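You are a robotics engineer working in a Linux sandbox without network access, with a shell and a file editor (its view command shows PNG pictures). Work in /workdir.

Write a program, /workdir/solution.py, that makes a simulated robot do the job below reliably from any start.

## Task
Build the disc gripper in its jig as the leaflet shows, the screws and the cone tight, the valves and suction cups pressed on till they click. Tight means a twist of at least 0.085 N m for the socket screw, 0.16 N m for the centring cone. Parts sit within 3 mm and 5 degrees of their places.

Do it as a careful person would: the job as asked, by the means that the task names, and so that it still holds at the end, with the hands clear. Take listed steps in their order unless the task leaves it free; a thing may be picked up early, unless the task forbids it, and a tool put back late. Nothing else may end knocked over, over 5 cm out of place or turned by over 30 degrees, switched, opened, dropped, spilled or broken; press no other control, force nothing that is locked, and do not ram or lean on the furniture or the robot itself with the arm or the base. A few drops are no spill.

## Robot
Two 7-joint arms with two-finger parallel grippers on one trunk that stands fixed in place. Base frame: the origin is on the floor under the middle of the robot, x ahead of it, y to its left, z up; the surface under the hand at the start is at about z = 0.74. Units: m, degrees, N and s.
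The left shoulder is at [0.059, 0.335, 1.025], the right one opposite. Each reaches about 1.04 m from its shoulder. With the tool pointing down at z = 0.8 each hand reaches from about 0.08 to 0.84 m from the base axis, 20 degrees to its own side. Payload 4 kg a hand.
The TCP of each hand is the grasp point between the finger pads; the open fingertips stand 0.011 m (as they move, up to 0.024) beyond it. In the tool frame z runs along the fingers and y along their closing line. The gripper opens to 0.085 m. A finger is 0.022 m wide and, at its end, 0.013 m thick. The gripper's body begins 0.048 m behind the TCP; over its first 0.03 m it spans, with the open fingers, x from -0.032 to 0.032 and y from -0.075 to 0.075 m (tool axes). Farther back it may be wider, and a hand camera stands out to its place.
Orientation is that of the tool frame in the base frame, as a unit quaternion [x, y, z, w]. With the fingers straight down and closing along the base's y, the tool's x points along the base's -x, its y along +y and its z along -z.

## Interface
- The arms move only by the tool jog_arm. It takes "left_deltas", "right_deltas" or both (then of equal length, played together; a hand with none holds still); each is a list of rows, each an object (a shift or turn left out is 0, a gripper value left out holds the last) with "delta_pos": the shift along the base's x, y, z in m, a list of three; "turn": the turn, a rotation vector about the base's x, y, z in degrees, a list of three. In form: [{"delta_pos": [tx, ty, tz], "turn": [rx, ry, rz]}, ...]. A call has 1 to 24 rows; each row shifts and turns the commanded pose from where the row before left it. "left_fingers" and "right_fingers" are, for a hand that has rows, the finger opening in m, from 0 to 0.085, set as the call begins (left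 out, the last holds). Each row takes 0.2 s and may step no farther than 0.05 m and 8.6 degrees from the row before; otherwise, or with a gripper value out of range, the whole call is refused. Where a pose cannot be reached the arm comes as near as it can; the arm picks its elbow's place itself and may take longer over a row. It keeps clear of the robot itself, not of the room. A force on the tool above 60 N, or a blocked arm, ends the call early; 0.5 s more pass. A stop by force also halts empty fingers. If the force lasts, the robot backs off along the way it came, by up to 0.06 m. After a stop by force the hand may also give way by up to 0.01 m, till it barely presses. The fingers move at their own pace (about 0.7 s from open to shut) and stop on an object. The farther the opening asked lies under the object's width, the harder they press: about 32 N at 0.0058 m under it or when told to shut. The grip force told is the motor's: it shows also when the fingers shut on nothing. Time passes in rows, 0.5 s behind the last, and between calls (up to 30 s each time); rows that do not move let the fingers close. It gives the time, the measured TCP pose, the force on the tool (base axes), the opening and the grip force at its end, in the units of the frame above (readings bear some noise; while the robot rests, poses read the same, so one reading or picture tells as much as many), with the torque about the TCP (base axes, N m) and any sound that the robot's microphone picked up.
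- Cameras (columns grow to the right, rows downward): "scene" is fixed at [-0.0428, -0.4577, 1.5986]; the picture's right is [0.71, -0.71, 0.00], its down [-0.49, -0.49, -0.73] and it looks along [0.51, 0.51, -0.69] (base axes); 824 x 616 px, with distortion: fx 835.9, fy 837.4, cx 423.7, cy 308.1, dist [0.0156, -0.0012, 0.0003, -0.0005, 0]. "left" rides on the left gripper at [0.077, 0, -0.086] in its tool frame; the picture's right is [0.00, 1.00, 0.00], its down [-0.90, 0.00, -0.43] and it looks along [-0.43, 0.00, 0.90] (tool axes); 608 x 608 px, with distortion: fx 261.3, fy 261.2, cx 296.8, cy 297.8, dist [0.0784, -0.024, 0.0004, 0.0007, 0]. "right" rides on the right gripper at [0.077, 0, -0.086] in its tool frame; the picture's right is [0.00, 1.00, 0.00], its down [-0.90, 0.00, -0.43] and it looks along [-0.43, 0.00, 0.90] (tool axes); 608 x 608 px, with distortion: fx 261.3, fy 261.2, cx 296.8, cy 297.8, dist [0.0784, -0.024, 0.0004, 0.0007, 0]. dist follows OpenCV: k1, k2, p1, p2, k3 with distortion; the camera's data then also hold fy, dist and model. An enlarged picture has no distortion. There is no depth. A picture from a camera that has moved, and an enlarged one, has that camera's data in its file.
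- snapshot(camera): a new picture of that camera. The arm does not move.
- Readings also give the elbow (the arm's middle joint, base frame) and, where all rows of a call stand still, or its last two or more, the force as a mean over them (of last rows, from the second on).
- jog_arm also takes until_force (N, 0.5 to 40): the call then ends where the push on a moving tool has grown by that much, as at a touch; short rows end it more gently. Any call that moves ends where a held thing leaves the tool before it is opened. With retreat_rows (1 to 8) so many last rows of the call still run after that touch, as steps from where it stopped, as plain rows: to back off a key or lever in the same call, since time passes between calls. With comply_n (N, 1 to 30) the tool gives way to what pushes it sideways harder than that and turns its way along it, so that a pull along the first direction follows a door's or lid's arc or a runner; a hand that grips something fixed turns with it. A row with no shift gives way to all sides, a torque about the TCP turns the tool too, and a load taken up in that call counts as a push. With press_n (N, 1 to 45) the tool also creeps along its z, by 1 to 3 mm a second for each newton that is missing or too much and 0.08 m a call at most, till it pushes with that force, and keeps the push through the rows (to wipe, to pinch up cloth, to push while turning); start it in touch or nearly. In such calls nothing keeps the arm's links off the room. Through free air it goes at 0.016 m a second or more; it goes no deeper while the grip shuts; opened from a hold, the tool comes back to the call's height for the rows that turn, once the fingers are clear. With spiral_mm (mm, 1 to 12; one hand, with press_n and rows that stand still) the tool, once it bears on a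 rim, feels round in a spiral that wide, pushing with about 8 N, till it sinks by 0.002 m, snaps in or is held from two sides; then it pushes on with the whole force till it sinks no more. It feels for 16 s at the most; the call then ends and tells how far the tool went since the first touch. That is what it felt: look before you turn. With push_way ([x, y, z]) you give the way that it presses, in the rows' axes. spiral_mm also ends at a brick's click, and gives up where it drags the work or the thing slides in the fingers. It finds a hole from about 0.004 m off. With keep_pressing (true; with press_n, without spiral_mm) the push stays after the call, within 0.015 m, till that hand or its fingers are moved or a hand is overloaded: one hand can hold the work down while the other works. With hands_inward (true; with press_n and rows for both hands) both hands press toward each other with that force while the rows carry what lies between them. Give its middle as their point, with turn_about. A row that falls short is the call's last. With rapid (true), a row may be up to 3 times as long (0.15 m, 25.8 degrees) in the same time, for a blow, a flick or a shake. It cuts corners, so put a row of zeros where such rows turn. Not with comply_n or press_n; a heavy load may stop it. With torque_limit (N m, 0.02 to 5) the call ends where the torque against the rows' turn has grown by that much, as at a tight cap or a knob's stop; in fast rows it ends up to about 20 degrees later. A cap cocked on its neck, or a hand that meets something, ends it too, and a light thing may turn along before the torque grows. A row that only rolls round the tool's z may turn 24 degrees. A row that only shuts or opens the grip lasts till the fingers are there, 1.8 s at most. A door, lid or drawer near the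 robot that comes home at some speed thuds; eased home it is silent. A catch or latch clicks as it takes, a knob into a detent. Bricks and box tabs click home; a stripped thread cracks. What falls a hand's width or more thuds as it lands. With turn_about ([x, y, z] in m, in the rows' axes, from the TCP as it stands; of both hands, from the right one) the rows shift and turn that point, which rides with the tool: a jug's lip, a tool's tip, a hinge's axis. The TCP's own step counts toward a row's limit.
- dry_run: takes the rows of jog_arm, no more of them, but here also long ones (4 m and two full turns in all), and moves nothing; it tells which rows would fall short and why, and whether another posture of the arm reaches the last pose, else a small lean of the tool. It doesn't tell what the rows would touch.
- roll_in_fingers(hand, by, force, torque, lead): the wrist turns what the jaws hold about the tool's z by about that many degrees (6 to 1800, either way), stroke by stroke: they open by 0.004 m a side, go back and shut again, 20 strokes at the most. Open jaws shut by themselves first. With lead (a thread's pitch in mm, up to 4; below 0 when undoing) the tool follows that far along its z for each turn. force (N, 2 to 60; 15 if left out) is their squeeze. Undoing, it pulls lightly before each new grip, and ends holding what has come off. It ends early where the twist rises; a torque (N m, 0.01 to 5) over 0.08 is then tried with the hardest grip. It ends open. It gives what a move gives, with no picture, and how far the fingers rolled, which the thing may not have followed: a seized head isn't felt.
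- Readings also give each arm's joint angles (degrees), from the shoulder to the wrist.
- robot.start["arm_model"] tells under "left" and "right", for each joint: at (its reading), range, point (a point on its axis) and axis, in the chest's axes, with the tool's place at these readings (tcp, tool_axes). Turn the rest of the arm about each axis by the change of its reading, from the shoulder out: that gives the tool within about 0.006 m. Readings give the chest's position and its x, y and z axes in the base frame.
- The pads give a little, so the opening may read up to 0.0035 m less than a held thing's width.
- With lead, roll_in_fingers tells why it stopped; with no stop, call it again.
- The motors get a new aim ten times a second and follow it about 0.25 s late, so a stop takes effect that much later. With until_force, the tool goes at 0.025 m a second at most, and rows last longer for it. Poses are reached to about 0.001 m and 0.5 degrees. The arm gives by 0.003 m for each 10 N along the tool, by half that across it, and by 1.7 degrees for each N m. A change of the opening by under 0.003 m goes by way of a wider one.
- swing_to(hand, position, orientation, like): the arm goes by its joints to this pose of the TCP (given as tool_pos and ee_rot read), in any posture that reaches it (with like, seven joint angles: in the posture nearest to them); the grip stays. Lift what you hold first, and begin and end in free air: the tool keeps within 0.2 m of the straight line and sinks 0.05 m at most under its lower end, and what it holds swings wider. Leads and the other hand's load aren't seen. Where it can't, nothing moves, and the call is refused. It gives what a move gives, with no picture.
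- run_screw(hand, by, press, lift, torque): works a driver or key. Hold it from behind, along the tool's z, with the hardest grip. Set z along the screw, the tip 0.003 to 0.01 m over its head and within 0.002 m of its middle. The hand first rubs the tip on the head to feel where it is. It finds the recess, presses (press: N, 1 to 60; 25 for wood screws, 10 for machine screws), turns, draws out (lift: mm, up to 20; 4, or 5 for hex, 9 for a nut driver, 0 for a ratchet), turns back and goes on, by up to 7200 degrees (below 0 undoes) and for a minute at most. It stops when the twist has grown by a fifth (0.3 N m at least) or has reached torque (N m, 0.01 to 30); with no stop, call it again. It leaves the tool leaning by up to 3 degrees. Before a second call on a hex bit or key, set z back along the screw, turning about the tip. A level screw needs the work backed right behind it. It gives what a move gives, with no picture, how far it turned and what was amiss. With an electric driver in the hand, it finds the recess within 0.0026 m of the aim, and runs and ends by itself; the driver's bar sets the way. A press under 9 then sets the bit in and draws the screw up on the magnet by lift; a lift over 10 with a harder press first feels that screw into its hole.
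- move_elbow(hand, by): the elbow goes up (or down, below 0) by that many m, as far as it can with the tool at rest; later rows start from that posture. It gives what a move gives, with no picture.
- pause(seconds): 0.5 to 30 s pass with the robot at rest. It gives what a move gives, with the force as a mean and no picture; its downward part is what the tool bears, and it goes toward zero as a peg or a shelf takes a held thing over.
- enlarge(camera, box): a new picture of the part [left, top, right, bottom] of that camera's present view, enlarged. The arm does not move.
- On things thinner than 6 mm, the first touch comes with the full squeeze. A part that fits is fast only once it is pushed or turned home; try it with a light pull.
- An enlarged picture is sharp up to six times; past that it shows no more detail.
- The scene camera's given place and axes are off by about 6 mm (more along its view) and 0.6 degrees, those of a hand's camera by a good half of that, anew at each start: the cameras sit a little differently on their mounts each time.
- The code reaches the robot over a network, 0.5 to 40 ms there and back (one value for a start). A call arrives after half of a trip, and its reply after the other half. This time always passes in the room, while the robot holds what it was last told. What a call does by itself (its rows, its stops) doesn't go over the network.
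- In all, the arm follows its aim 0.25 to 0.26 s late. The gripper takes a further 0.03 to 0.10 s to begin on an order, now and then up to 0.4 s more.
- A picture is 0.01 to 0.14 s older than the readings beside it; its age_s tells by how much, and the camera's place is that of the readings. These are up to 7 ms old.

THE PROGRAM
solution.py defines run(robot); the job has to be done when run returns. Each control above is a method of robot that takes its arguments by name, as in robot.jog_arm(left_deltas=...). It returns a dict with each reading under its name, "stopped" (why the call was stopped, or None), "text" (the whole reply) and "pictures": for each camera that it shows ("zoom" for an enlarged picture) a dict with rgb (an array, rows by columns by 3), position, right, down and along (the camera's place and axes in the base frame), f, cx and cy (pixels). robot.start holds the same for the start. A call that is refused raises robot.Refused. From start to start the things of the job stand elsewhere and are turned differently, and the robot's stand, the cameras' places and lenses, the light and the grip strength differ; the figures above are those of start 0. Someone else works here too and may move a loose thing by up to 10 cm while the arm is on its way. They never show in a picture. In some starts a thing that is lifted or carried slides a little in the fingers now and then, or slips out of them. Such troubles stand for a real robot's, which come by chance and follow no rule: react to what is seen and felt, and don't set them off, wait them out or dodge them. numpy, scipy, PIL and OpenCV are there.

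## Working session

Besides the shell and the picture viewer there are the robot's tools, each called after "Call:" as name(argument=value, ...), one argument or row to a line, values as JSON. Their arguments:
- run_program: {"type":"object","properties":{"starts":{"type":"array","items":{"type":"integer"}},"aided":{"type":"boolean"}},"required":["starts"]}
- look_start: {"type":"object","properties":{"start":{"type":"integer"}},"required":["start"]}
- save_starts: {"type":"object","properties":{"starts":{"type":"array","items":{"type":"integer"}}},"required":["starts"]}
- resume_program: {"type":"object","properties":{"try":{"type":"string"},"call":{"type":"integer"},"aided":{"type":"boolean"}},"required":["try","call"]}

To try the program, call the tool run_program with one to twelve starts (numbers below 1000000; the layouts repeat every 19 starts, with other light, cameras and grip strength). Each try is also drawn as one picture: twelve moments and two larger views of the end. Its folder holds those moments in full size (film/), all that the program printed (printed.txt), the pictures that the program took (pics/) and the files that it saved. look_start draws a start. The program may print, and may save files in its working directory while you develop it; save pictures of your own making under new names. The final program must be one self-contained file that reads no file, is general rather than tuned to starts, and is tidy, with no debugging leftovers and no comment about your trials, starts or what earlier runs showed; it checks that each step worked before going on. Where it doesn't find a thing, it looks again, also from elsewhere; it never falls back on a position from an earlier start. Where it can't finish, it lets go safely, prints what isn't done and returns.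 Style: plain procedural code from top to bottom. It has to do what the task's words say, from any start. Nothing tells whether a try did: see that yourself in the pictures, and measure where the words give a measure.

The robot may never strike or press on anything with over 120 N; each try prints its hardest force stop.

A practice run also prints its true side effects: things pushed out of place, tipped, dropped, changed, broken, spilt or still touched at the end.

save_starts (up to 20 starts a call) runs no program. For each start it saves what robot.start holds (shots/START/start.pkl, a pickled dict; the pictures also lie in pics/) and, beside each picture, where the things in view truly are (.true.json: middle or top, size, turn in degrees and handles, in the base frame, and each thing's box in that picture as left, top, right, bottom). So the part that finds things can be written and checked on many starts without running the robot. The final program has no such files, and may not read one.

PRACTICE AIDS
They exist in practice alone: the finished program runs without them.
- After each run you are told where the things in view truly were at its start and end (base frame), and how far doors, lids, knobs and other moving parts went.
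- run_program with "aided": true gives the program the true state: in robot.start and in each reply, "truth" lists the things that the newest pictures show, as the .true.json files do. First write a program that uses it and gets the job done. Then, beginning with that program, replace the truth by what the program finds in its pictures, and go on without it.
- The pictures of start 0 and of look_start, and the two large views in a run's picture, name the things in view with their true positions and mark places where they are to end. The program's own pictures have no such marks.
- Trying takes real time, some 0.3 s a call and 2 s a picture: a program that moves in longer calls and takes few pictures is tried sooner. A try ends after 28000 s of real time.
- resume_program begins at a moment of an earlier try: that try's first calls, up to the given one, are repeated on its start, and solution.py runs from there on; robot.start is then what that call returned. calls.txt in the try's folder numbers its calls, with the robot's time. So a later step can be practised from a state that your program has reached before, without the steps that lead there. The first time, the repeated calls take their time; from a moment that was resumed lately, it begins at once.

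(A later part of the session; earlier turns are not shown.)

```bash
cd /workdir; cat p_job.py
```

```text
# ---------------------------------------------------------------- choosing a grip

def open_width(width, margin=0.013):
    return min(width + margin, 0.083)


def strain(hand, *poses):
    """How far the arm is stretched or folded beyond what it does with ease."""
    return sum(max(0, stretch(hand, pose) - 0.67, 0.42 - stretch(hand, pose)) for pose in poses)


def grasps(kind, pose, lean):
    """Tool poses in which a hand may hold a part for setting it in, leaning about its closing line."""
    pinch = [0, 0, kind.hold - 0.014 + (0.0015 if lean else 0)]
    first, step = {"plate": (0, 90), "key": (90, 180)}.get(kind.name, (0, 15))
    return [pose @ tool_pose(pinch, yaw) @ pose_of(turn=rotation([0, lean, 0])) @ pose_of([0, 0, -0.014])
            for yaw in range(first, 360, step)]


def choices(job, part, poses, width, points):
    """The hands and grasps that reach the part, see it on the way there, and have room among the points.

    After a mishap their worth varies a little, so that the next attempt differs.
    """
    for grasp in poses:
        hover = backed_off(grasp)
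        hands = [hand for hand in job.hands if within_reach(hand, grasp, hover)]
        if not hands or not in_sight(points, hover, middle_of(part)):
            continue
        room = clearance(points, grasp, open_width(width))
        if room > LEAST_ROOM and lean_of(grasp) < 175:
            way = [backed_off(grasp, HOVER / 2)] + [shifted(hover, UP * rise) for rise in (0, 0.03, 0.06)]
            room = min(room, *(clearance(points, pose, open_width(width)) for pose in way))
        for hand in hands if room > LEAST_ROOM else ():
            worth = (min(room, 0.003) + 0.2 * min(room, 0.012) - 0.03 * strain(hand, grasp)
                     + 0.0004 * min(job.mishaps, 10) * job.dice.random())
            yield SimpleNamespace(part=part, hand=hand, grasp=grasp, width=width, room=room, worth=worth)


def viewpoint(kind, release):
    """Where the hand stops on its way to the release, to see both its part and the seat."""
    height = max(kind.gap, 0.055) if kind.back else kind.gap
    return shifted(release, UP * height - unit(release[:3, 0] * [1, 1, 0]) * kind.back)


def releases(hand, kind, grip, target, points, step):
    """The tool poses in which the hand can set its part on the target, with the room that each leaves; best first."""
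    options = []
    points = apart_from(points, kind, target)
    for yaw in range(0, 360, step):
        pose = target @ upright([0, 0, 0], yaw) @ inverse(grip)
        if within_reach(hand, pose, viewpoint(kind, pose)):
            room = clearance(points, pose, open_width(kind.width, 0.008))
            options.append((min(room, 0.004) + 0.1 * min(room, 0.015) - 0.01 * strain(hand, pose)
                            - 3e-6 * abs(abs(wrist_roll(hand, pose)) - 100), room, pose))
    return [option[1:] for option in sorted(options, key=lambda option: -option[0])]


def best_release(hand, kind, grip, target, points):
    return (releases(hand, kind, grip, target, points, kind.repeat or 15) or [(-np.inf, None)])[0]


def plan(job, parts, targets, leans):
    """The choice that leaves the most room for taking a part and for setting it on a target, with the least lean."""
    options = []
    ends = obstacles(job, *parts)
    for lean in leans:
        for part in (part for part in parts if is_standing(part) or part.kind.name == "plate"):
            kind, known = part.kind, {}
            for choice in choices(job, part, grasps(kind, part.pose, lean), kind.width, surroundings(job, part)):
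                hand = choice.hand
                if kind.repeat or hand.side not in known:
                    known[hand.side] = [best_release(hand, kind, inverse(choice.grasp) @ part.pose, target, ends)
                                        for target in targets]
                room, release = max(known[hand.side], key=lambda option: option[0])
                if release is not None:
                    choice.room = min(choice.room, room)
                    choice.worth += (min(room, 0.003) + 0.1 * min(room, 0.012) - 0.03 * strain(hand, release)
                                     - 1e-4 * abs(lean)
                                     - 3e-6 * abs(tool_yaw(hand, release) - tool_yaw(hand, choice.grasp)))
                    options.append(choice)
        if any(option.room > 0.002 for option in options):
            break
    return max(options, key=lambda option: option.worth, default=None)


def ways_to_rest(kind, grip):
    """The poses, over the origin, in which a leaning hand can set down a part that it holds so; most upright first."""
    leans = np.arange(-37, 54)
    turns = DOWN @ rotation(np.outer(leans, [0, 1, 0])) @ grip[:3, :3]
    tilts = np.degrees(np.arccos(np.clip(turns[:, 2, 2], -1, 1)))
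    nearest = [(rest, np.argmin(np.abs(tilts - rest) + 0.1 * np.abs(leans))) for rest in kind.rests]
    ways = [turns[index] if rest else np.eye(3) for rest, index in nearest if abs(tilts[index] - rest) < 4.5]
    return [resting(kind, np.zeros(3), turn) for turn in ways + [DOWN @ grip[:3, :3]]]


def holds_of(part, band, held, turn):
    """Tool poses with this turn whose pads lie well on the band, and touch no floor here or when setting down.

    Gives for each the pose, the part's width, how deep the band lies in the pads, and the tilt that it can be left in.
    """
    kind = part.kind
    band = transform(part.pose, np.linspace(*band, 9))
    across = (transform(part.pose, held) - band[4]) @ turn[:, 1]
    width, tip = np.ptp(across), fingertip(np.ptp(across))
    offsets = np.array(list(product(range(-12, 13), [-(across.min() + across.max()) / 2 / MM], range(25)))) * MM
    x, _, z = np.moveaxis(offsets[:, None] + (band - band[4]) @ turn, -1, 0)
    depths = np.clip(np.minimum(0.011 - np.abs(x), tip - z), 0, 0.003).mean(1)
    places = band[4] - offsets @ turn.T
    corners = places[:, None] + np.array([(-0.011, 0, tip), (0.011, 0, tip)]) @ turn.T
    rest = ways_to_rest(kind, pose_of(turn=turn.T) @ part.pose)[0]
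    heights = np.minimum(corners[..., 2] - part.level, transform(rest @ inverse(part.pose), corners)[..., 2])
    depths[heights.min(1) < 0.0008] = -1
    best = {np.argmax(depths - 0.1 * np.abs(offsets[:, 0] - aside) - 0.02 * np.abs(offsets[:, 2] - tip + 0.01))
            for aside in (0, -0.007, 0.007)}
    return [(pose_of(places[index], turn), width, depths[index] - 0.1 * abs(offsets[index, 0]), lean_of(rest))
            for index in best if depths[index] > 0.001 and width < 0.075]


def ways_to_hold(part):
    """The ways to take a fallen part, the surest first.

    Each has the ends of a band on the part, the height from which on it lies between the pads, tool yaws and leans.
    """
    kind, slope = part.kind, abs(lean_of(part.pose) - 90)
    if kind.name == "plate":
        return []
    band = np.outer(kind.band, UP)
    if kind.name == "key":
        yaws = yaw_of(part.pose) + np.array([0, 180])
        wings = [[(0, side * y, KEY_LENGTH) for y in (0.018, 0.032)] for side in (-1, 1)]
        return [(band, 0.054, yaws, STEEP_LEANS)] + [(wing, 0.0975, yaws + 90, (0, 15, -15)) for wing in wings]
    heading = 0 if slope > 80 else np.degrees(np.arctan2(part.pose[1, 2], part.pose[0, 2]))
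    step = 15 if slope > 80 else 90 if slope < 10 and kind.radius < 0.015 else 180
    return [(band, 0, heading + np.arange(0, 360, step), STEEP_LEANS),
            (band, 0, heading + np.arange(0, 360, 15), range(-40, 60, 8))]


def best_hold(job, part):
    """The choice by which a part in any pose can be taken away and left most nearly upright, if there is one."""
    kind, options = part.kind, []
    for band, lowest, yaws, leans in ways_to_hold(part):
        held = kind.points[:, 2] >= lowest
        points = np.vstack([surroundings(job, part), transform(part.pose, kind.points[~held])])
        for yaw, lean in product(yaws, leans):
            turn = rotation([0, 0, yaw]) @ DOWN @ rotation([0, lean, 0])
            for grasp, width, depth, left in holds_of(part, band, kind.points[held], turn):
                for choice in choices(job, part, [grasp], width, points):
                    homeless = (kind.name == "key" and left < 2
                                and way_home(job, choice.hand, part, inverse(grasp) @ part.pose) is None)
                    choice.left = 90 if homeless else left
                    choice.worth += depth - 1e-4 * choice.left - 2e-5 * abs(lean)
                    options.append(choice)
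        if options:
            return max(options, key=lambda option: option.worth)


def key_home(job):
    return named(job, "rack")[0].pose @ KEY_HOME


def way_home(job, hand, key, grip):
    """The tool pose in which a hand that has the key by the ends of its handle stands it in its tube, if there is one."""
    options = releases(hand, key.kind, grip, key_home(job), obstacles(job, key), 15)
    return options[0][1] if options and options[0][0] > 0.003 else None


def finished_work(job):
    """Points on the plate, the cone and the cups as they will stand over the jig."""
    plate = named(job, "jig")[0].pose @ upright(UP * 0.063)
    placed = [("plate", (0, 0, 0)), ("cone", (0, 0, 8))] + [("cup", (*at, 30)) for at in POSTS]
    return np.vstack([transform(plate, KINDS[name].points + np.multiply(at, MM)) for name, at in placed])


def room_on_bench(job, part):
    """How far each cell of the bench lies from its edge and from the other things."""
    free = job.ground.copy()
    free[cells_of(np.vstack([obstacles(job, part), finished_work(job)]))] = False
    return ndimage.distance_transform_edt(free) * CELL


def free_spots(job, part):
    """Places on the bench that are well clear of other things; first those in easy reach and far from its edge."""
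    room = room_on_bench(job, part)
    far = np.max([np.linalg.norm(BENCH[..., :2] - hand.shoulder[:2], axis=-1) for hand in job.hands], 0)
    worth = np.minimum(room, part.kind.radius + 0.07) - 0.3 * np.maximum(far - 0.62, 0) - 0.01 * far
    worth -= 0.15 * np.maximum(0.45 - BENCH[..., 0], 0)
    worth[room < part.kind.radius + 0.025] = -np.inf
    spots = []
    while len(spots) < 30 and worth.max() > -np.inf:
        spots.append(upright(BENCH[np.unravel_index(worth.argmax(), worth.shape)]))
        worth[np.linalg.norm(BENCH - spots[-1][:3, 3], axis=-1) < 0.07] = -np.inf
    return spots


# ---------------------------------------------------------------- picking up and setting in

def reach_down(job, hand, part, grasp):
    """Brings the open fingers round the part. Close over a floor, they feel for it to get their height right."""
    gap = pad_height(grasp, hand.opening) - part.level
    move(job, hand, backed_off(grasp), rest=0)
    if move(job, hand, shifted(grasp, UP * max(0.004 - gap, 0)), until_force=6, rest=0):
        raise lost(job, part, "is in the way of the fingers")
    if gap < 0.013 and (is_standing(part) or part.kind.name != "plate"):
        if move(job, hand, shifted(grasp, -UP * (gap + 0.004)), step=0.001, until_force=3):
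            move(job, hand, shifted(hand.pose, UP * gap), rest=0)
        else:
            move(job, hand, grasp, rest=0)


def pick(job, choice):
    """Lifts the chosen part. A doubtful one is only looked at, as the choice may then be another."""
    hand, part, grasp = choice.hand, choice.part, choice.grasp
    travel(job, hand, backed_off(grasp), open_width(choice.width))
    if part.doubtful:
        look_over(job, hand, part)
        part.doubtful = False
        return
    grip = inverse(grasp) @ part.pose
    if not measure(job, hand, part):
        raise lost(job, part, "is not where it was")
    reach_down(job, hand, part, levelled(part.pose) @ inverse(grip))
    if abs(set_fingers(job, hand, 0) - choice.width) > 0.004:
        set_fingers(job, hand, open_width(choice.width))
        raise lost(job, part, "is not between the fingers")
    hand.part, hand.grip, hand.width, part.racked = part, grip, choice.width, False
    lifted = shifted(hand.pose, UP * 0.004)
    move(job, hand, lifted, backed_off(lifted, HOVER - 0.004), step=0.012)


def line_up(job, hand, support, seats):
    """Brings the held part over one of the seats (poses in the support's frame), by what the camera shows of both.

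    Gives that seat and the tool pose in which the part sits in it.
    """
    kind, points = hand.part.kind, obstacles(job)
    if kind.name == "key":
        see_handle(job, hand)
    options = [(*best_release(hand, kind, hand.grip, support.pose @ seat, points), seat) for seat in seats]
    _, release, seat = max(options, key=lambda option: option[0])
    if release is None:
        raise Trouble(f"the {kind.name} cannot reach its place in this grip")
    seated = inverse(support.pose) @ release @ hand.grip
    travel(job, hand, viewpoint(kind, release))
    if not (see_key(job, hand) if kind.name == "key" else measure_grip(job, hand)):
        raise Trouble(f"the {kind.name} has shifted in the fingers")
    if not measure(job, hand, support):
        raise Trouble(f"the {support.kind.name} is not seen")
    release = support.pose @ seated @ inverse(hand.grip)
    move(job, hand, at_height(release, hand.pose[2, 3]), shifted(release, UP * kind.gap), step=0.015)
    if support.kind.name == "plate" and measure(job, hand, support, strict=True):
        release = support.pose @ seated @ inverse(hand.grip)
        move(job, hand, shifted(release, UP * kind.gap), rest=0)
    return seat, release


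def peck(job, hand, release, spacing):
    """Lowers the held part at spots round the aim till it finds the opening. Gives the tool pose in which it sits there."""
    kind = hand.part.kind
    for offset in np.vstack([(0, 0), *(spokes(spacing * ring, 0, 6 * ring) for ring in (1, 2, 3))]):
        aim = shifted(release, np.r_[offset, 0])
        move(job, hand, shifted(aim, UP * min(kind.gap, 0.042)), step=0.005)
        move(job, hand, aim, step=0.002, until_force=3)
        if hand.pose[2, 3] - aim[2, 3] < kind.entry:
            return aim
        move(job, hand, shifted(aim, UP * min(kind.gap, 0.042)), step=0.005, rest=0)


def lower(job, hand, release):
    """Lowers the held part into its seat, feeling round for the opening if it bears on the rim.

    A spring is not dragged over the rim, as it would swivel in the fingers.
    """
    kind = hand.part.kind
    if kind.name == "spring":
        peck(job, hand, release, 0.0018)
    else:
        move(job, hand, shifted(release, -UP * 0.004), step=0.002, until_force=4 if kind.radius < 0.02 else 8)
        if hand.pose[2, 3] - release[2, 3] > kind.home:
            move(job, hand, rest=3, press_n=8, spiral_mm=4, push_way=[0, 0, -1])
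    miss = hand.pose[:3, 3] - release[:3, 3]
    if miss[2] > kind.entry or np.linalg.norm(miss[:2]) > 0.008:
        raise Trouble(f"the {kind.name} does not go in")


def let_go(job, hand, pose):
    """Leaves the held part in the pose and draws the hand back."""
    part, hand.part = hand.part, None
    part.pose = pose
< truncated lines 292-378 >
...down(job, hand)


def stands_badly(job, part):
    """Whether the part has fallen over, lies on the work, or stands where the finished work would shut it in."""
    if part.level > TABLE or not is_standing(part):
        return True
    kind, work = part.kind, finished_work(job)
    if kind.name in ("block", "plate") or np.linalg.norm(work - part.pose[:3, 3], axis=1).min() > 0.12:
        return False
    poses = [grasp for lean in LEANS for grasp in grasps(kind, part.pose, lean)]
    points = np.vstack([surroundings(job, part), work])
    return not any(choice.room > 0.002 for choice in choices(job, part, poses, kind.width, points))


def tidy_up(job):
    for _ in range(20):
        part = next((thing for thing in job.things if is_loose(thing) and stands_badly(job, thing)), None)
        if part is None:
            return
        shift_part(job, part)
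    raise GiveUp("a part cannot be stood up")


def fetch(job, name, targets, leans=LEANS):
    """Gives a hand that holds a part of this kind in a grip that suits one of the targets.

    A part that no hand can take straight there is first put down where both reach it.
    """
    for _ in range(10):
        for hand in job.hands:
            if hand.part:
                return hand
        parts = [thing for thing in named(job, name) if not thing.mounted]
        choice = plan(job, parts, targets, leans)
        if choice:
            pick(job, choice)
        else:
            shift_part(job, parts[0])
    raise GiveUp(f"no hand can bring the {name} to its place")


# ---------------------------------------------------------------- the key

def tip_of(hand):
    return transform(hand.pose, hand.grip[:3, 3])


def hold_tip_at(hand, tip):
    """Notes where the key's tip is in the tool frame. The key swivels about the middle of its handle."""
    axis = unit(np.array([0, 0, tip[2] - KEY_LENGTH]) - tip)
    hand.grip = pose_of(tip, rotation(np.degrees(np.cross(hand.grip[:3, 2], axis))) @ hand.grip[:3, :3])


def see_tip(hand, view, reach):
    """Corrects the place of the key's tip in the hand, across the fingers. Tells whether it was seen."""
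    first = search(view, KEY_TIP, [hand.pose @ pose_of(hand.grip[:3, 3])], reach)
    seen, share = refine_from_round(view, KEY_TIP, first, 0.0013, [0.001, 0.001, 1e-5, 0.3, 0.3, 0.3])
    if share >= 0.6:
        hold_tip_at(hand, transform(inverse(hand.pose), seen[:3, 3]))
    return share >= 0.6


def see_key(job, hand):
    return see_handle(job, hand) | see_tip(hand, view_of(job, hand, tip_of(hand), 0.02), 0.008)


def key_at(hand, tip, yaw):
    """The tool pose that has the key upright with its tip at the point; at full stretch it leans toward the shoulder."""
    turn = rotation([0, 0, yaw]) @ DOWN @ rotation(np.degrees(np.cross(hand.grip[:3, 2], -UP)))
    inward = unit(np.cross(UP, hand.shoulder - tip))
    for lean in np.arange(0, 8, 0.25):
        pose = pose_of(tip, rotation(inward * lean) @ turn) @ pose_of(-hand.grip[:3, 3])
        if stretch(hand, shifted(pose, UP * 0.01)) < ARM_LENGTH:
            break
    return pose


def yaw_for(hand, point, roll):
    """The tool's yaw that has the wrist at this roll over the point."""
    return roll + bearing(hand, point) + 160 * hand.sign


def gauge_key(job, hand, plate, screw):
    """Sets the key's tip lightly on a bare place of the plate beside the screw, to learn where it is in the hand.

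    Tells whether the key sits well enough to work with.
    """
    see_handle(job, hand)
    if hand.grip[2, 3] > 0.115 or abs(hand.grip[0, 3]) > 0.012:
        return False
    outward = unit(transform(inverse(plate.pose), screw.pose[:3, 3]) * [1, 1, 0])
    place = rotation([0, 0, 45]) @ outward * 0.029 + UP * 0.008
    yaw = yaw_for(hand, plate.pose[:3, 3], 120)
    travel(job, hand, key_at(hand, transform(plate.pose, place) + UP * 0.035, yaw))
    if not measure(job, hand, plate):
        raise Trouble("the plate is not seen")
    if not see_tip(hand, view_of(job, hand, tip_of(hand), 0.025), 0.015):
        return False
    move(job, hand, key_at(hand, transform(plate.pose, place) + UP * 0.02, yaw), step=0.006, rest=0)
    if not move(job, hand, key_at(hand, transform(plate.pose, place) - UP * 0.012, yaw), step=0.002, until_force=4):
        raise Trouble("the key's tip touches nothing")
    measure(job, hand, plate)
    sight = tip_of(hand) - transform(hand.pose, hand.mount[:3, 3])
    tip = tip_of(hand) + sight * (transform(plate.pose, place)[2] - tip_of(hand)[2]) / sight[2]
    hold_tip_at(hand, transform(inverse(hand.pose), tip))
    move(job, hand, key_at(hand, tip + UP * 0.02, yaw), step=0.01, rest=0)
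    return True


def head_of(screw):
    return transform(screw.pose, [0, 0, 0.0219])


def recess_yaw(view, head):
    """The direction of a corner of the recess, from how far its dark reaches out along the rim that faces the camera."""
    sight = head - view["pose"][:3, 3]
    angles = np.arctan2(sight[1], sight[0]) + np.radians(np.arange(-90, 90, 2))
    rays = np.stack([np.cos(angles), np.sin(angles), 0 * angles], 1)
    dark = -log_brightness(view, head + MM * (rays[:, None] * np.linspace(2.4, 3.1, 8)[:, None] - 0.5 * UP)).mean(1)
    dark -= ndimage.uniform_filter1d(dark, 30)
    return np.degrees(np.angle((dark * np.hanning(len(dark)) * np.exp(6j * angles)).sum())) / 6


def see_head(view, screw):
    """Corrects the screw's place and turn from a picture of its head."""
    pose = search(view, SCREW_HEAD, [screw.pose], 0.004)
    pose, _ = refine_from_round(view, SCREW_HEAD, pose, 0.0007, [0.001, 0.001, 1e-5, 0.01, 0.01, 0.01])
    pose = upright(pose[:3, 3], recess_yaw(view, transform(pose, [0, 0, 0.0219])))
    pose, share = refine_from_round(view, SCREW_HEAD + HEXAGON, pose, 0.0003, [0.001, 0.001, 1e-5, 0.01, 0.01, 1])
    if share < 0.4:
        raise Trouble("the screw's head is not seen")
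    screw.pose = upright(pose[:3, 3], recess_yaw(view, transform(pose, [0, 0, 0.0219])))


def aim_key(job, hand, screw):
    """Looks at key and recess. Gives the tool's yaw in which they are alike, with the wrist wound back."""
    first = yaw_for(hand, head_of(screw), 130)
    for _ in range(3):
        yaw = first + wrap(yaw_of(screw.pose) + 30 - first, 60)
        move(job, hand, key_at(hand, head_of(screw) + UP * 0.004, yaw) @ pose_of([-0.008, 0, 0]), step=0.01, rest=2)
        touches = job.reply[hand.side + "_force"][2] > 3
        view, before = view_of(job, hand, head_of(screw), 0.02), tip_of(hand)
        if touches or not see_tip(hand, view, 0.006) or np.linalg.norm(tip_of(hand) - before) > 0.0015:
            raise Trouble("the key has shifted in the fingers")
        see_head(view, screw)
        twist = wrap(yaw_of(screw.pose) + 30 - yaw, 60)
        if abs(twist) < 12:
            break
    return yaw + twist


def engage(job, hand, screw):
    """Puts the key's tip into the screw's recess. How hard it then bears tells whether it went in."""
    for _ in range(5):
        yaw = aim_key(job, hand, screw)
        move(job, hand, key_at(hand, head_of(screw) + UP * 0.003, yaw), step=0.004)
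        move(job, hand, shifted(hand.pose, -UP * (0.003 + RECESS + 2 * GIVE)), step=0.0015, rest=4)
        push = job.reply[hand.side + "_force"][2]
        if push < 6:
            screw.pose = shifted(screw.pose, UP * (push - 2) * GIVE / 2)
            return
        rise = max(0, (push - 2) * GIVE - RECESS)
        screw.pose = shifted(screw.pose, UP * rise)
        move(job, hand, shifted(hand.pose, UP * (0.009 + rise)), step=0.003, rest=0)
    raise Trouble("the key finds no recess")


def turn_key(job, hand, angle, **options):
    """Turns the key about its shaft and follows the thread. Tells whether the twist has stopped it."""
    tip, axis = tip_of(hand), (hand.pose @ hand.grip)[:3, 2]
    poses = [pose_of(tip + axis * LEAD * turn / 360, rotation(axis * turn)) @ pose_of(-tip) @ hand.pose
             for turn in np.linspace(0, angle, int(abs(angle) / 7.5) + 2)[1:]]
    return move(job, hand, *poses, **options)


def pull_up(job, hand):
    """Turns the key on by small steps. Tells whether the screw has come tight."""
    for _ in range(14):
        if wrist_roll(hand, hand.pose) > -165:
            turn_key(job, hand, -2.5, rest=3)
            if job.reply[hand.side + "_wrist_torque"][2] >= SCREW_TORQUE:
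                return True
    return False


# ---------------------------------------------------------------- the steps of the leaflet

def set_in(job, name, support, seats, fasten=None, leans=LEANS):
    """Sets one part of this kind into one of the seats, which is then taken off the list."""
    job.seats = [Thing(KINDS[name], support.pose @ seat, support.pose[2, 3] + max(seat[2, 3], 0.008)) for seat in seats]
    hand = fetch(job, name, [thing.pose for thing in job.seats], leans)
    seat, release = line_up(job, hand, support, seats)
    job.clicked = False
    lower(job, hand, release)
    if fasten:
        fasten(job, hand)
    part = let_go(job, hand, release @ hand.grip)
    part.mounted = bool(fasten)
    if fasten is not press_home:
        check_seated(job, hand, part, support)
    part.mounted, job.seats = True, []
    seats[:] = [other for other in seats if other is not seat]


def press_home(job, hand):
    """Presses the held part down, harder and harder, till it clicks."""
    lowest = hand.pose[2, 3] - 0.018
    for force in (12, 20, 30, 40):
        if not job.clicked and hand.pose[2, 3] > lowest:
            move(job, hand, rest=8, press_n=force, push_way=[0, 0, -1])
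    if not job.clicked:
        raise Trouble(f"the {hand.part.kind.name} does not click home")


def spin_tight(job, hand):
    """Screws the held cone down with the fingers."""
    for _ in range(6):
        reply = command(job, hand, "roll_in_fingers", hand=hand.side, by=1800, force=15, torque=CONE_TORQUE, lead=1.0)
        if "torque" in (reply["stopped"] or ""):
            return
    let_go(job, hand, hand.pose @ hand.grip)
    raise GiveUp("the cone does not come tight")


def tighten(job, plate, screw):
    """Drives the screw down with the key, stroke by stroke, till it is tight."""
    hand = fetch(job, "key", [key_home(job)], (0,))
    if not gauge_key(job, hand, plate, screw):
        put_down(job, hand)
        raise Trouble("the key needs a fresh grip")
    for _ in range(14):
        engage(job, hand, screw)
        start = wrist_roll(hand, hand.pose)
        tight = turn_key(job, hand, -150 - start, torque_limit=0.1) and pull_up(job, hand)
        turned = wrist_roll(hand, hand.pose) - start
        screw.turns -= turned / 360
        screw.pose = screw.pose @ upright(UP * LEAD * turned / 360, turned)
        screw.pose = at_height(screw.pose, max(screw.pose[2, 3], plate.pose[2, 3] - 0.0085))
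        turn_key(job, hand, 4, rest=0)
        move(job, hand, shifted(hand.pose, UP * 0.01), step=0.003, rest=0)
        if tight:
            if screw.turns < 3:
                raise Trouble("a screw sticks before its head is down")
            return
    raise Trouble("the screw does not come tight")


def return_key(job):
    """Has the key end in its tube, with its handle turned as it was found."""
    empty_hands(job)
    if abs(wrap(yaw_of(named(job, "key")[0].pose) - yaw_of(key_home(job)), 180)) > 15:
        put_down(job, fetch(job, "key", [key_home(job)], (0,)))


def lift_clear(job):
    for hand in job.hands:
        if hand.pose[2, 3] < 0.95:
            move(job, hand, backed_off(hand.pose, 0.02), drawn_in(hand, backed_off(hand.pose), np.inf), step=0.012)


def recover(job):
    """Gets the hands clear and, unless the work with the key just goes on, has every loose part found and standing."""
    lift_clear(job)
    if missing(job) or not any(hand.part in named(job, "key") and hand.width == hand.part.kind.width for hand in job.hands):
        empty_hands(job)
        look_again(job)
        tidy_up(job)


def insist(job, step, *arguments):
    """Runs a step. After a mishap it recovers and runs the step again."""
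    for job.mishaps in range(20):
        try:
            if job.mishaps:
                recover(job)
            return step(job, *arguments)
        except Trouble as trouble:
            print(f"Trying again, as {trouble}.")
    raise GiveUp("a step keeps failing")


def fill(job, name, support, places, height, fasten=None, leans=LEANS):
    seats = [upright(np.r_[place, height] * MM) for place in places]
    while seats:
        insist(job, set_in, name, named(job, support)[0], seats, fasten, leans)


def get_ready(job):
    for hand in job.hands:
        move(job, hand, parked(hand), fingers=0.03)
        calibrate(job, hand)
    survey(job)


def mount_screws(job):
    block, plate = named(job, "block")[0], named(job, "plate")[0]
    threads = transform(inverse(plate.pose) @ block.pose, [(-0.019, 0, 0), (0.019, 0, 0)])[:, :2] / MM
    fill(job, "screw", "plate", [min(spokes(19), key=lambda at: np.linalg.norm(at - thread)) for thread in threads], -1.7)
    for screw in named(job, "screw"):
        insist(job, tighten, plate, screw)
    insist(job, return_key)


def stand_down(job):
    """Puts down whatever a hand still holds, and parks both hands."""
    for hand in job.hands:
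        for _ in range(3):
            try:
                lift_clear(job)
                if hand.part:
                    put_down(job, hand)
                travel(job, hand, parked(hand))
                break
            except Trouble as trouble:
                print(f"While clearing the hands, {trouble}.")


STEPS = [
    ("find the parts", lambda job: insist(job, get_ready)),
    ("make room round the jig", lambda job: insist(job, tidy_up)),
    ("set the block into the jig", lambda job: insist(job, set_in, "block", named(job, "jig")[0], [upright(UP * 0.025, 90)])),
    ("set the plate on the block", lambda job: fill(job, "plate", "block", [(0, 0)], 38)),
    ("screw the plate down and put the key back", mount_screws),
    ("screw the cone on", lambda job: fill(job, "cone", "plate", [(0, 0)], 8, spin_tight, (0,))),
    ("press the valves on", lambda job: fill(job, "valve", "plate", NIPPLES, 8, press_home)),
    ("set the springs on the posts", lambda job: fill(job, "spring", "plate", POSTS, 8)),
    ("press the cups on", lambda job: fill(job, "cup", "plate", POSTS, 30, press_home))]


def run(robot):
    job = SimpleNamespace(robot=robot, reply=robot.start, things=[], seats=[], duds=[], wall=np.zeros((0, 3)),
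                          clicked=False, mishaps=0, dice=np.random.default_rng(0),
                          ground=np.zeros(BENCH.shape[:2], bool), last_seen=np.array([0.55, 0, TABLE]),
                          hands=[new_hand(robot.start, side) for side in ("left", "right")])
    for done, (_, step) in enumerate(STEPS):
        try:
            step(job)
        except GiveUp as reason:
            print(f"Stopped, as {reason}. Still to do: " + "; ".join(what for what, _ in STEPS[done:]) + ".")
            break
    stand_down(job)
```

```bash
cd /workdir; cat p_parts.py; cat rb.py; cat ed11.py; cat ed.py
```

```text
JIG = [pocket(oblong(25.1, 37.1), 41), prism(oblong(56.2, 68.3), 26, 41, "top"),
       prism(oblong(78.3, 98.2), 0, 26, "top"), prism(oblong(23.3, 145.9), 0, 7.2, "top"),
       hole(4.4, 10.1, (0, 62)), hole(4.4, 10.1, (0, -62))]
RACK = [lathe([(11.9, 33), (11.9, 60.3)], rings=[1]), hole(4.7, 60.3), prism(oblong(40, 159, (0, 44.5)), 0, 33, "top"),
        prism(oblong(23.2, 202, (0, 44.5)), 0, 6, "top"), hole(4.6, 9, (0, -46.8)), hole(4.6, 9, (0, 135.8)),
        hole(3.25, 33, (0, 64.5)), hole(3.25, 33, (0, 104.5))]
HANDLE = rounded_box((16, 69.4, 20.4), (0, 0, 107), 5.5)
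KEY = [HANDLE, prism(oblong(15, 68), 98, 116, ""), lathe([(2.6, 0.6), (2.6, 97)], rings=[0])]
TIP_CORNERS = np.c_[spokes(2.85, -90, 6)[:4], np.full(4, -0.15)]
KEY_TIP = [strokes(*zip(TIP_CORNERS, TIP_CORNERS[1:]), pieces=16), strokes(*zip(TIP_CORNERS, TIP_CORNERS - [0, 0, 6]))]
BLOCK = ([lathe([(28.05, 17.8), (28.05, 38)]), prism(oblong(36, 24), 0, 17.8, "bottom sides")]
         + [peg(3, 38, 50.4, at, 1.07) for at in spokes(19.05, 90, 2)]
         + [hole(2.93, 38, at) for at in spokes(19.05, 0, 2)])
PLATE_OUTLINE = [rotation([0, 0, 45 + 90 * quarter])[:2, :2] @ corner for quarter in range(4)
                 for corner in [(24.05, -24.05), (32, -11.05), (74, -11.05), (81.8, -7.8), (85, 0), (81.8, 7.8),
                                (74, 11.05), (32, 11.05)]]
NIPPLES, POSTS = spokes(45, 45), spokes(74, 45)
PLATE = ([prism(PLATE_OUTLINE, 0, 8, "top"), peg(3.45, 8, 21.8, (0, 0), 0.5)] + [hole(3.27, 8, at) for at in spokes(19)]
         + [peg(2.93, 8, 17.5, at, 0.7) for at in NIPPLES] + [peg(3.95, 8, 38.4, at) for at in POSTS])
SCREW = [lathe([(2.5, 0), (3.05, 0.7), (3.05, 15.86), (4.88, 15.86), (4.88, 21.5), (4.63, 21.9)], rings=[0, 3, 5]),
         hole(3.28, 21.9)]
SCREW_HEAD = [lathe([(4.88, 15.86), (4.88, 21.5), (4.63, 21.9)], rings=[1, 2]), hole(3.28, 21.9)]
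HEXAGON = [strokes(*zip(*(np.c_[spokes(2.95, first, 6), np.full(6, 21.4)] for first in (0, 60))), pieces=4)]
CONE = [lathe([(11, 0), (11, 17.8), (18.78, 17.8), (18.78, 30), (18.16, 31.1), (5.47, 48.55)], rings=[2, 4, 5]),
        hole(10.2, 0), hole(5.1, 0)]
VALVE = [lathe([(7, 1), (7, 10.85), (7.53, 11.15), (7.53, 23.2), (6.76, 24.4)], rings=[0, 2, 4])]
SPRING = [lathe([(6.6, 1.5), (6.6, 21.35)]), hole(5.12, 21.65)]
CUP = [lathe([(8, 0), (8, 9.5), (12.53, 12.5), (8.3, 16.3), (13, 21.95), (12.7, 22.4), (5.2, 16.25)], rings=[0, 2, 4]),
       hole(4.2, 16.55), hole(4.1, 0)]


def kind_of(name, drawing, tint, count, repeat=0, match=0.6, rests=(0,), slants=(), **lengths):
    """What the program knows of one kind of thing.

    repeat: the turn after which it looks the same (0 if round).
    match: the share of its edges that a picture must show for it to count as seen.
    rests: the tilts of its axis in which it can be left on the bench. slants: others in which it may be found.
    bare: how much of its foot lacks the tint.
    width: across the grip. band: the stretch of its axis with that width. hold: the TCP's height over its foot.
    gap: how high over its seat it is lined up. back: how far the hand steps back there to see past it.
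    entry: if it bears higher than this over its seat, it has missed the opening.
    home: if it bears lower than this, it has surely found the opening.
    """
    lengths = {"back": 0, "bare": 0, "home": lengths.get("entry", 0), **lengths}
    lengths = {name: np.multiply(length, MM) for name, length in lengths.items()}
    points = np.unique(np.vstack([np.zeros(3), *slices_of(drawing, 12)]).round(2), axis=0) * MM
    return SimpleNamespace(name=name, drawing=drawing, points=points, tint=tint, count=count, repeat=repeat,
                           match=match, rests=rests, slants=slants, **lengths)


KINDS = {kind.name: kind for kind in [
    kind_of("jig", JIG, "grey", 1, 180, 0.5, radius=75, height=40),
    kind_of("rack", RACK, "grey", 1, 360, 0.5, radius=60, height=60),
    kind_of("key", KEY, "orange", 1, 360, 0.3, (0, 87, 180), (55, 72, 103, 120, 150), radius=36, height=117, bare=97,
            width=16, band=(99, 115), hold=101, gap=55, entry=20),
    kind_of("block", BLOCK, "blue", 1, 180, 0.6, (0, 90), (48, 61, 156), radius=28, height=50,
            width=56, band=(18, 38), hold=41, gap=24, back=35, entry=8),
    kind_of("plate", PLATE, "grey", 1, 90, 0.5, (0,), (10, 20, 30), radius=85, height=38,
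            width=68, hold=18.5, gap=20, back=40, entry=6),
    kind_of("screw", SCREW, "black", 2, 0, 0.35, (0, 83, 180), radius=5, height=22,
            width=10, band=(16, 22), hold=35.5, gap=18, back=50, entry=4.5, home=-10),
    kind_of("cone", CONE, "grey", 1, 0, 0.5, (0, 90), (126,), radius=19, height=48,
            width=37, band=(18, 30), hold=36, gap=22, back=50, entry=9),
    kind_of("valve", VALVE, "red", 4, 0, 0.5, (0, 90, 180), radius=7.5, height=24, bare=11,
            width=14.8, band=(11, 24), hold=29, gap=17, back=55, entry=6, home=3),
    kind_of("spring", SPRING, "grey", 4, 0, 0.33, (0, 90), radius=7, height=22,
            width=13.7, band=(3, 21), hold=28, gap=41, back=50, entry=12),
    kind_of("cup", CUP, "orange", 4, 0, 0.5, (0, 90, 180), radius=13, height=22,
            width=25, band=(12, 22), hold=29, gap=18, back=50, entry=6, home=2.5)]}
RACK_TOP = 0.033
KEY_HOME = upright([0, 0, 0.025])
IN_RACK = [("key", KEY_HOME), ("screw", upright([0, 0.0645, 0.024])), ("screw", upright([0, 0.1045, 0.024]))]
# rb.py KIND RUN.. : refit all 'anyhow' entries of a kind
exec(open('lib.py').read())
import multiprocessing as mp
kind=sys.argv[1]; jobs=[]; C={}
for r in sum([sorted(glob.glob(f'runs/{a}*')) for a in sys.argv[2:]],[]):
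    r=r[5:]; L=C[r]=logs(r); jobs+=[(r,i) for i,e in enumerate(L) if e['tag']=='a '+kind]
def f(a):
    r,i=a; L=C[r]; e=L[i]; j=job_at(L,i); v=vw(e); t=time.process_time(); th,area=fit_anyhow(j,v,Thing(KINDS[kind],e['guess']),e['levels'])
    im=overlay(v,[(KINDS[kind].drawing,th.pose)]); c=project(v,middle_of(Thing(KINDS[kind],e['guess']))).astype(int); h=int(min(300,v['f']*size_in_view(KINDS[kind])/np.linalg.norm(th.pose[:3,3]-v['pose'][:3,3])*.8)); c=np.clip(c,h,608-h)
    s=refine(v,KINDS[kind].drawing,th.pose,[.001]*3+[1]*3)[1]
    im=cv2.resize(im[c[1]-h:c[1]+h,c[0]-h:c[0]+h],(220,220),interpolation=cv2.INTER_AREA); cv2.putText(im,f"{r[9:]}:{i} t{lean_of(th.pose):.0f} a{area:.0f} s{s:.2f} {time.process_time()-t:.0f}s",(2,14),0,.45,(255,255,0),1); return im
cv2.setNumThreads(1)
show(mp.Pool(2).map(f,jobs[:42]),7); print(len(jobs))
from ed import *
sub('p_parts.py','prism(oblong(36, 24), 0, 16, "")]','prism(oblong(36, 24), 0, 17.8, "bottom sides")]')
sub('p_parts.py','(0, 90), (50, 62, 140, 156),','(0, 90), (48, 61, 156),')
sub('p_scan.py','''            for spin in np.arange(0, kind.repeat or 1, max(6, 0.35 / kind.radius))]''','''            for spin in range(0, kind.repeat or 1, 90 if kind.name == "block" else 6)]''')
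sub('p_scan.py','''        for picture in (small, small, view) if per_mm < 1 else (view,):
''','''        if kind.name == "block":
            pose = search(view, kind.drawing, [pose @ upright([0, 0, 0], spin) for spin in range(0, 180, 10)], 0.003, others)
        for picture in (small, small, view) if per_mm < 1 else (view,):
''')
def sub(f,a,b,n=1):
    s=open(f).read(); assert a in s,(f,a); assert n==0 or s.count(a)==n,(f,a,s.count(a)); open(f,'w').write(s.replace(a,b))
def between(f,a,b,new):
    s=open(f).read(); i=s.index(a); j=s.index(b,i) if b else len(s); open(f,'w').write(s[:i]+new+s[j:])
```

```bash
cd /workdir; sed -n 288,385p p_job.py; cat p_head.py
```

```text
def let_go(job, hand, pose):
    """Leaves the held part in the pose and draws the hand back."""
    part, hand.part = hand.part, None
    part.pose = pose
    set_fingers(job, hand, max(hand.opening, open_width(hand.width, 0.008)))
    move(job, hand, backed_off(hand.pose), step=0.015)
    return part


def check_seated(job, hand, part, support):
    """Makes sure that a part that was let go stands where it was put, if need be by a look from elsewhere."""
    place, slack = part.pose, {"key": 0.009, "screw": 0.003}.get(part.kind.name, 0.004)
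    for attempt in range(3):
        if attempt:
            yaw = tool_yaw(hand, hand.pose) - np.sign(wrist_roll(hand, hand.pose)) * 50
            travel(job, hand, drawn_in(hand, tool_pose(hand.pose[:3, 3] + UP * 0.015, yaw), np.inf))
            seat = inverse(support.pose) @ place
            measure(job, hand, support)
            part.pose = place = support.pose @ seat
        if measure(job, hand, part) and (np.abs(difference(part.pose, place)[:3]) < [slack, slack, 0.003]).all():
            return
        part.pose = place
    if part.mounted:
        raise GiveUp(f"the {part.kind.name} is fast but not in its place")
    raise lost(job, part, "does not stand where it was put")


def put_key_back(job, hand):
    """Stands the held key in its tube. Tells whether the hand's grip allows that."""
    rack = named(job, "rack")[0]
    if hand.width == hand.part.kind.width:
        _, release = line_up(job, hand, rack, [KEY_HOME])
        lower(job, hand, release)
    else:
        release = way_home(job, hand, hand.part, hand.grip)
        if release is not None:
            travel(job, hand, shifted(release, UP * hand.part.kind.gap))
            release = peck(job, hand, release, 0.0028)
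        if release is None:
            return False
    key = let_go(job, hand, levelled(release @ hand.grip, 10))
    key.racked, key.level = True, TABLE + RACK_TOP
    check_seated(job, hand, key, rack)
    return True


def release_on_bench(job, hand):
    """A tool pose that leaves the held part on a free spot: upright, or else so that the next grip can right it."""
    kind, fallback = hand.part.kind, None
    spots, points, free = free_spots(job, hand.part), obstacles(job), room_on_bench(job, hand.part) > 0.02
    for rest in ways_to_rest(kind, hand.grip):
        stands = lean_of(rest) < 2
        options = [] if stands and kind.name == "key" else (
            release for spot in spots
            for room, release in releases(hand, kind, hand.grip @ inverse(rest), spot, points, 15)[::3]
            if room > 0.003 and free[cells_of(transform(release @ hand.grip, kind.points))].all())
        for _, release in zip(range(16), options):
            sequel = None if stands else best_hold(job, Thing(kind, release @ hand.grip))
            if stands or sequel and sequel.left < lean_of(rest) - 30:
                return release
            fallback = release if fallback is None else fallback
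    if fallback is None:
        raise Trouble(f"there is no place to put the {kind.name} down")
    return fallback


def put_down(job, hand):
    """Leaves the key in its tube, or the held thing on a free spot, where it is then to be looked for."""
    if hand.part.kind.name == "key" and put_key_back(job, hand):
        return
    release = release_on_bench(job, hand)
    travel(job, hand, shifted(release, UP * 0.025))
    move(job, hand, shifted(release, -UP * 0.006), step=0.002, until_force=4)
    forget(job, let_go(job, hand, release @ hand.grip))


def shift_part(job, part):
    """Makes one move toward having the part stand on a free spot. If it is hemmed in, a neighbour goes first."""
    for thing in [part] + neighbours(job, part, 0.05):
        choice = plan(job, [thing], free_spots(job, thing)[:3], LEANS) or best_hold(job, thing)
        if choice:
            pick(job, choice)
            empty_hands(job)
            return look_again(job)
    raise lost(job, part, "lies where no hand can get at it")


def empty_hands(job):
    for hand in job.hands:
        if hand.part:
            put_down(job, hand)


def stands_badly(job, part):
    """Whether the part has fallen over, lies on the work, or stands where the finished work would shut it in."""
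    if part.level > TABLE or not is_standing(part):
        return True
    kind, work = part.kind, finished_work(job)
"""Builds the disc gripper in its jig with two arms and their hand cameras.

Lengths are in metres and angles in degrees, except in the part drawings, which are in millimetres.
A pose is a 4 x 4 matrix in the base frame.
"""
from dataclasses import dataclass
from itertools import product
from types import SimpleNamespace

import cv2
import numpy as np
from scipy import ndimage
from scipy.optimize import least_squares
from scipy.spatial import cKDTree
from scipy.spatial.transform import Rotation

MM = 0.001
UP = np.array([0.0, 0.0, 1.0])


# ---------------------------------------------------------------- poses

def pose_of(position=(0, 0, 0), turn=None):
    pose = np.eye(4)
    pose[:3, 3] = position
    if turn is not None:
        pose[:3, :3] = turn
    return pose


def rotation(vector):
    return Rotation.from_rotvec(np.asarray(vector, float), degrees=True).as_matrix()


def rotation_vector(turn):
    return Rotation.from_matrix(turn).as_rotvec(degrees=True)


def upright(position, yaw=0.0):
    return pose_of(position, rotation([0, 0, yaw]))


def shifted(pose, shift):
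    return pose_of(pose[:3, 3] + shift, pose[:3, :3])


def at_height(pose, z):
    return shifted(pose, UP * (z - pose[2, 3]))


def nudged(pose, change):
    """The pose shifted by change[:3] and turned about its own origin by change[3:]."""
    return pose_of(pose[:3, 3] + change[:3], rotation(change[3:]) @ pose[:3, :3])


def difference(pose, origin):
    return np.r_[pose[:3, 3] - origin[:3, 3], rotation_vector(pose[:3, :3] @ origin[:3, :3].T)]


def transform(pose, points):
    return np.asarray(points, float) @ pose[:3, :3].T + pose[:3, 3]


def inverse(pose):
    return pose_of(-pose[:3, :3].T @ pose[:3, 3], pose[:3, :3].T)


def unit(vectors):
    return vectors / (np.linalg.norm(vectors, axis=-1, keepdims=True) + 1e-12)


def wrap(angle, period=360.0):
    return (angle + period / 2) % period - period / 2


def yaw_of(pose):
    return np.degrees(np.arctan2(-pose[0, 1], pose[1, 1]))


def lean_of(pose):
    return np.degrees(np.arccos(np.clip(pose[2, 2], -1, 1)))


def levelled(pose, limit=2.0):
    return upright(pose[:3, 3], yaw_of(pose)) if lean_of(pose) < limit else pose
```

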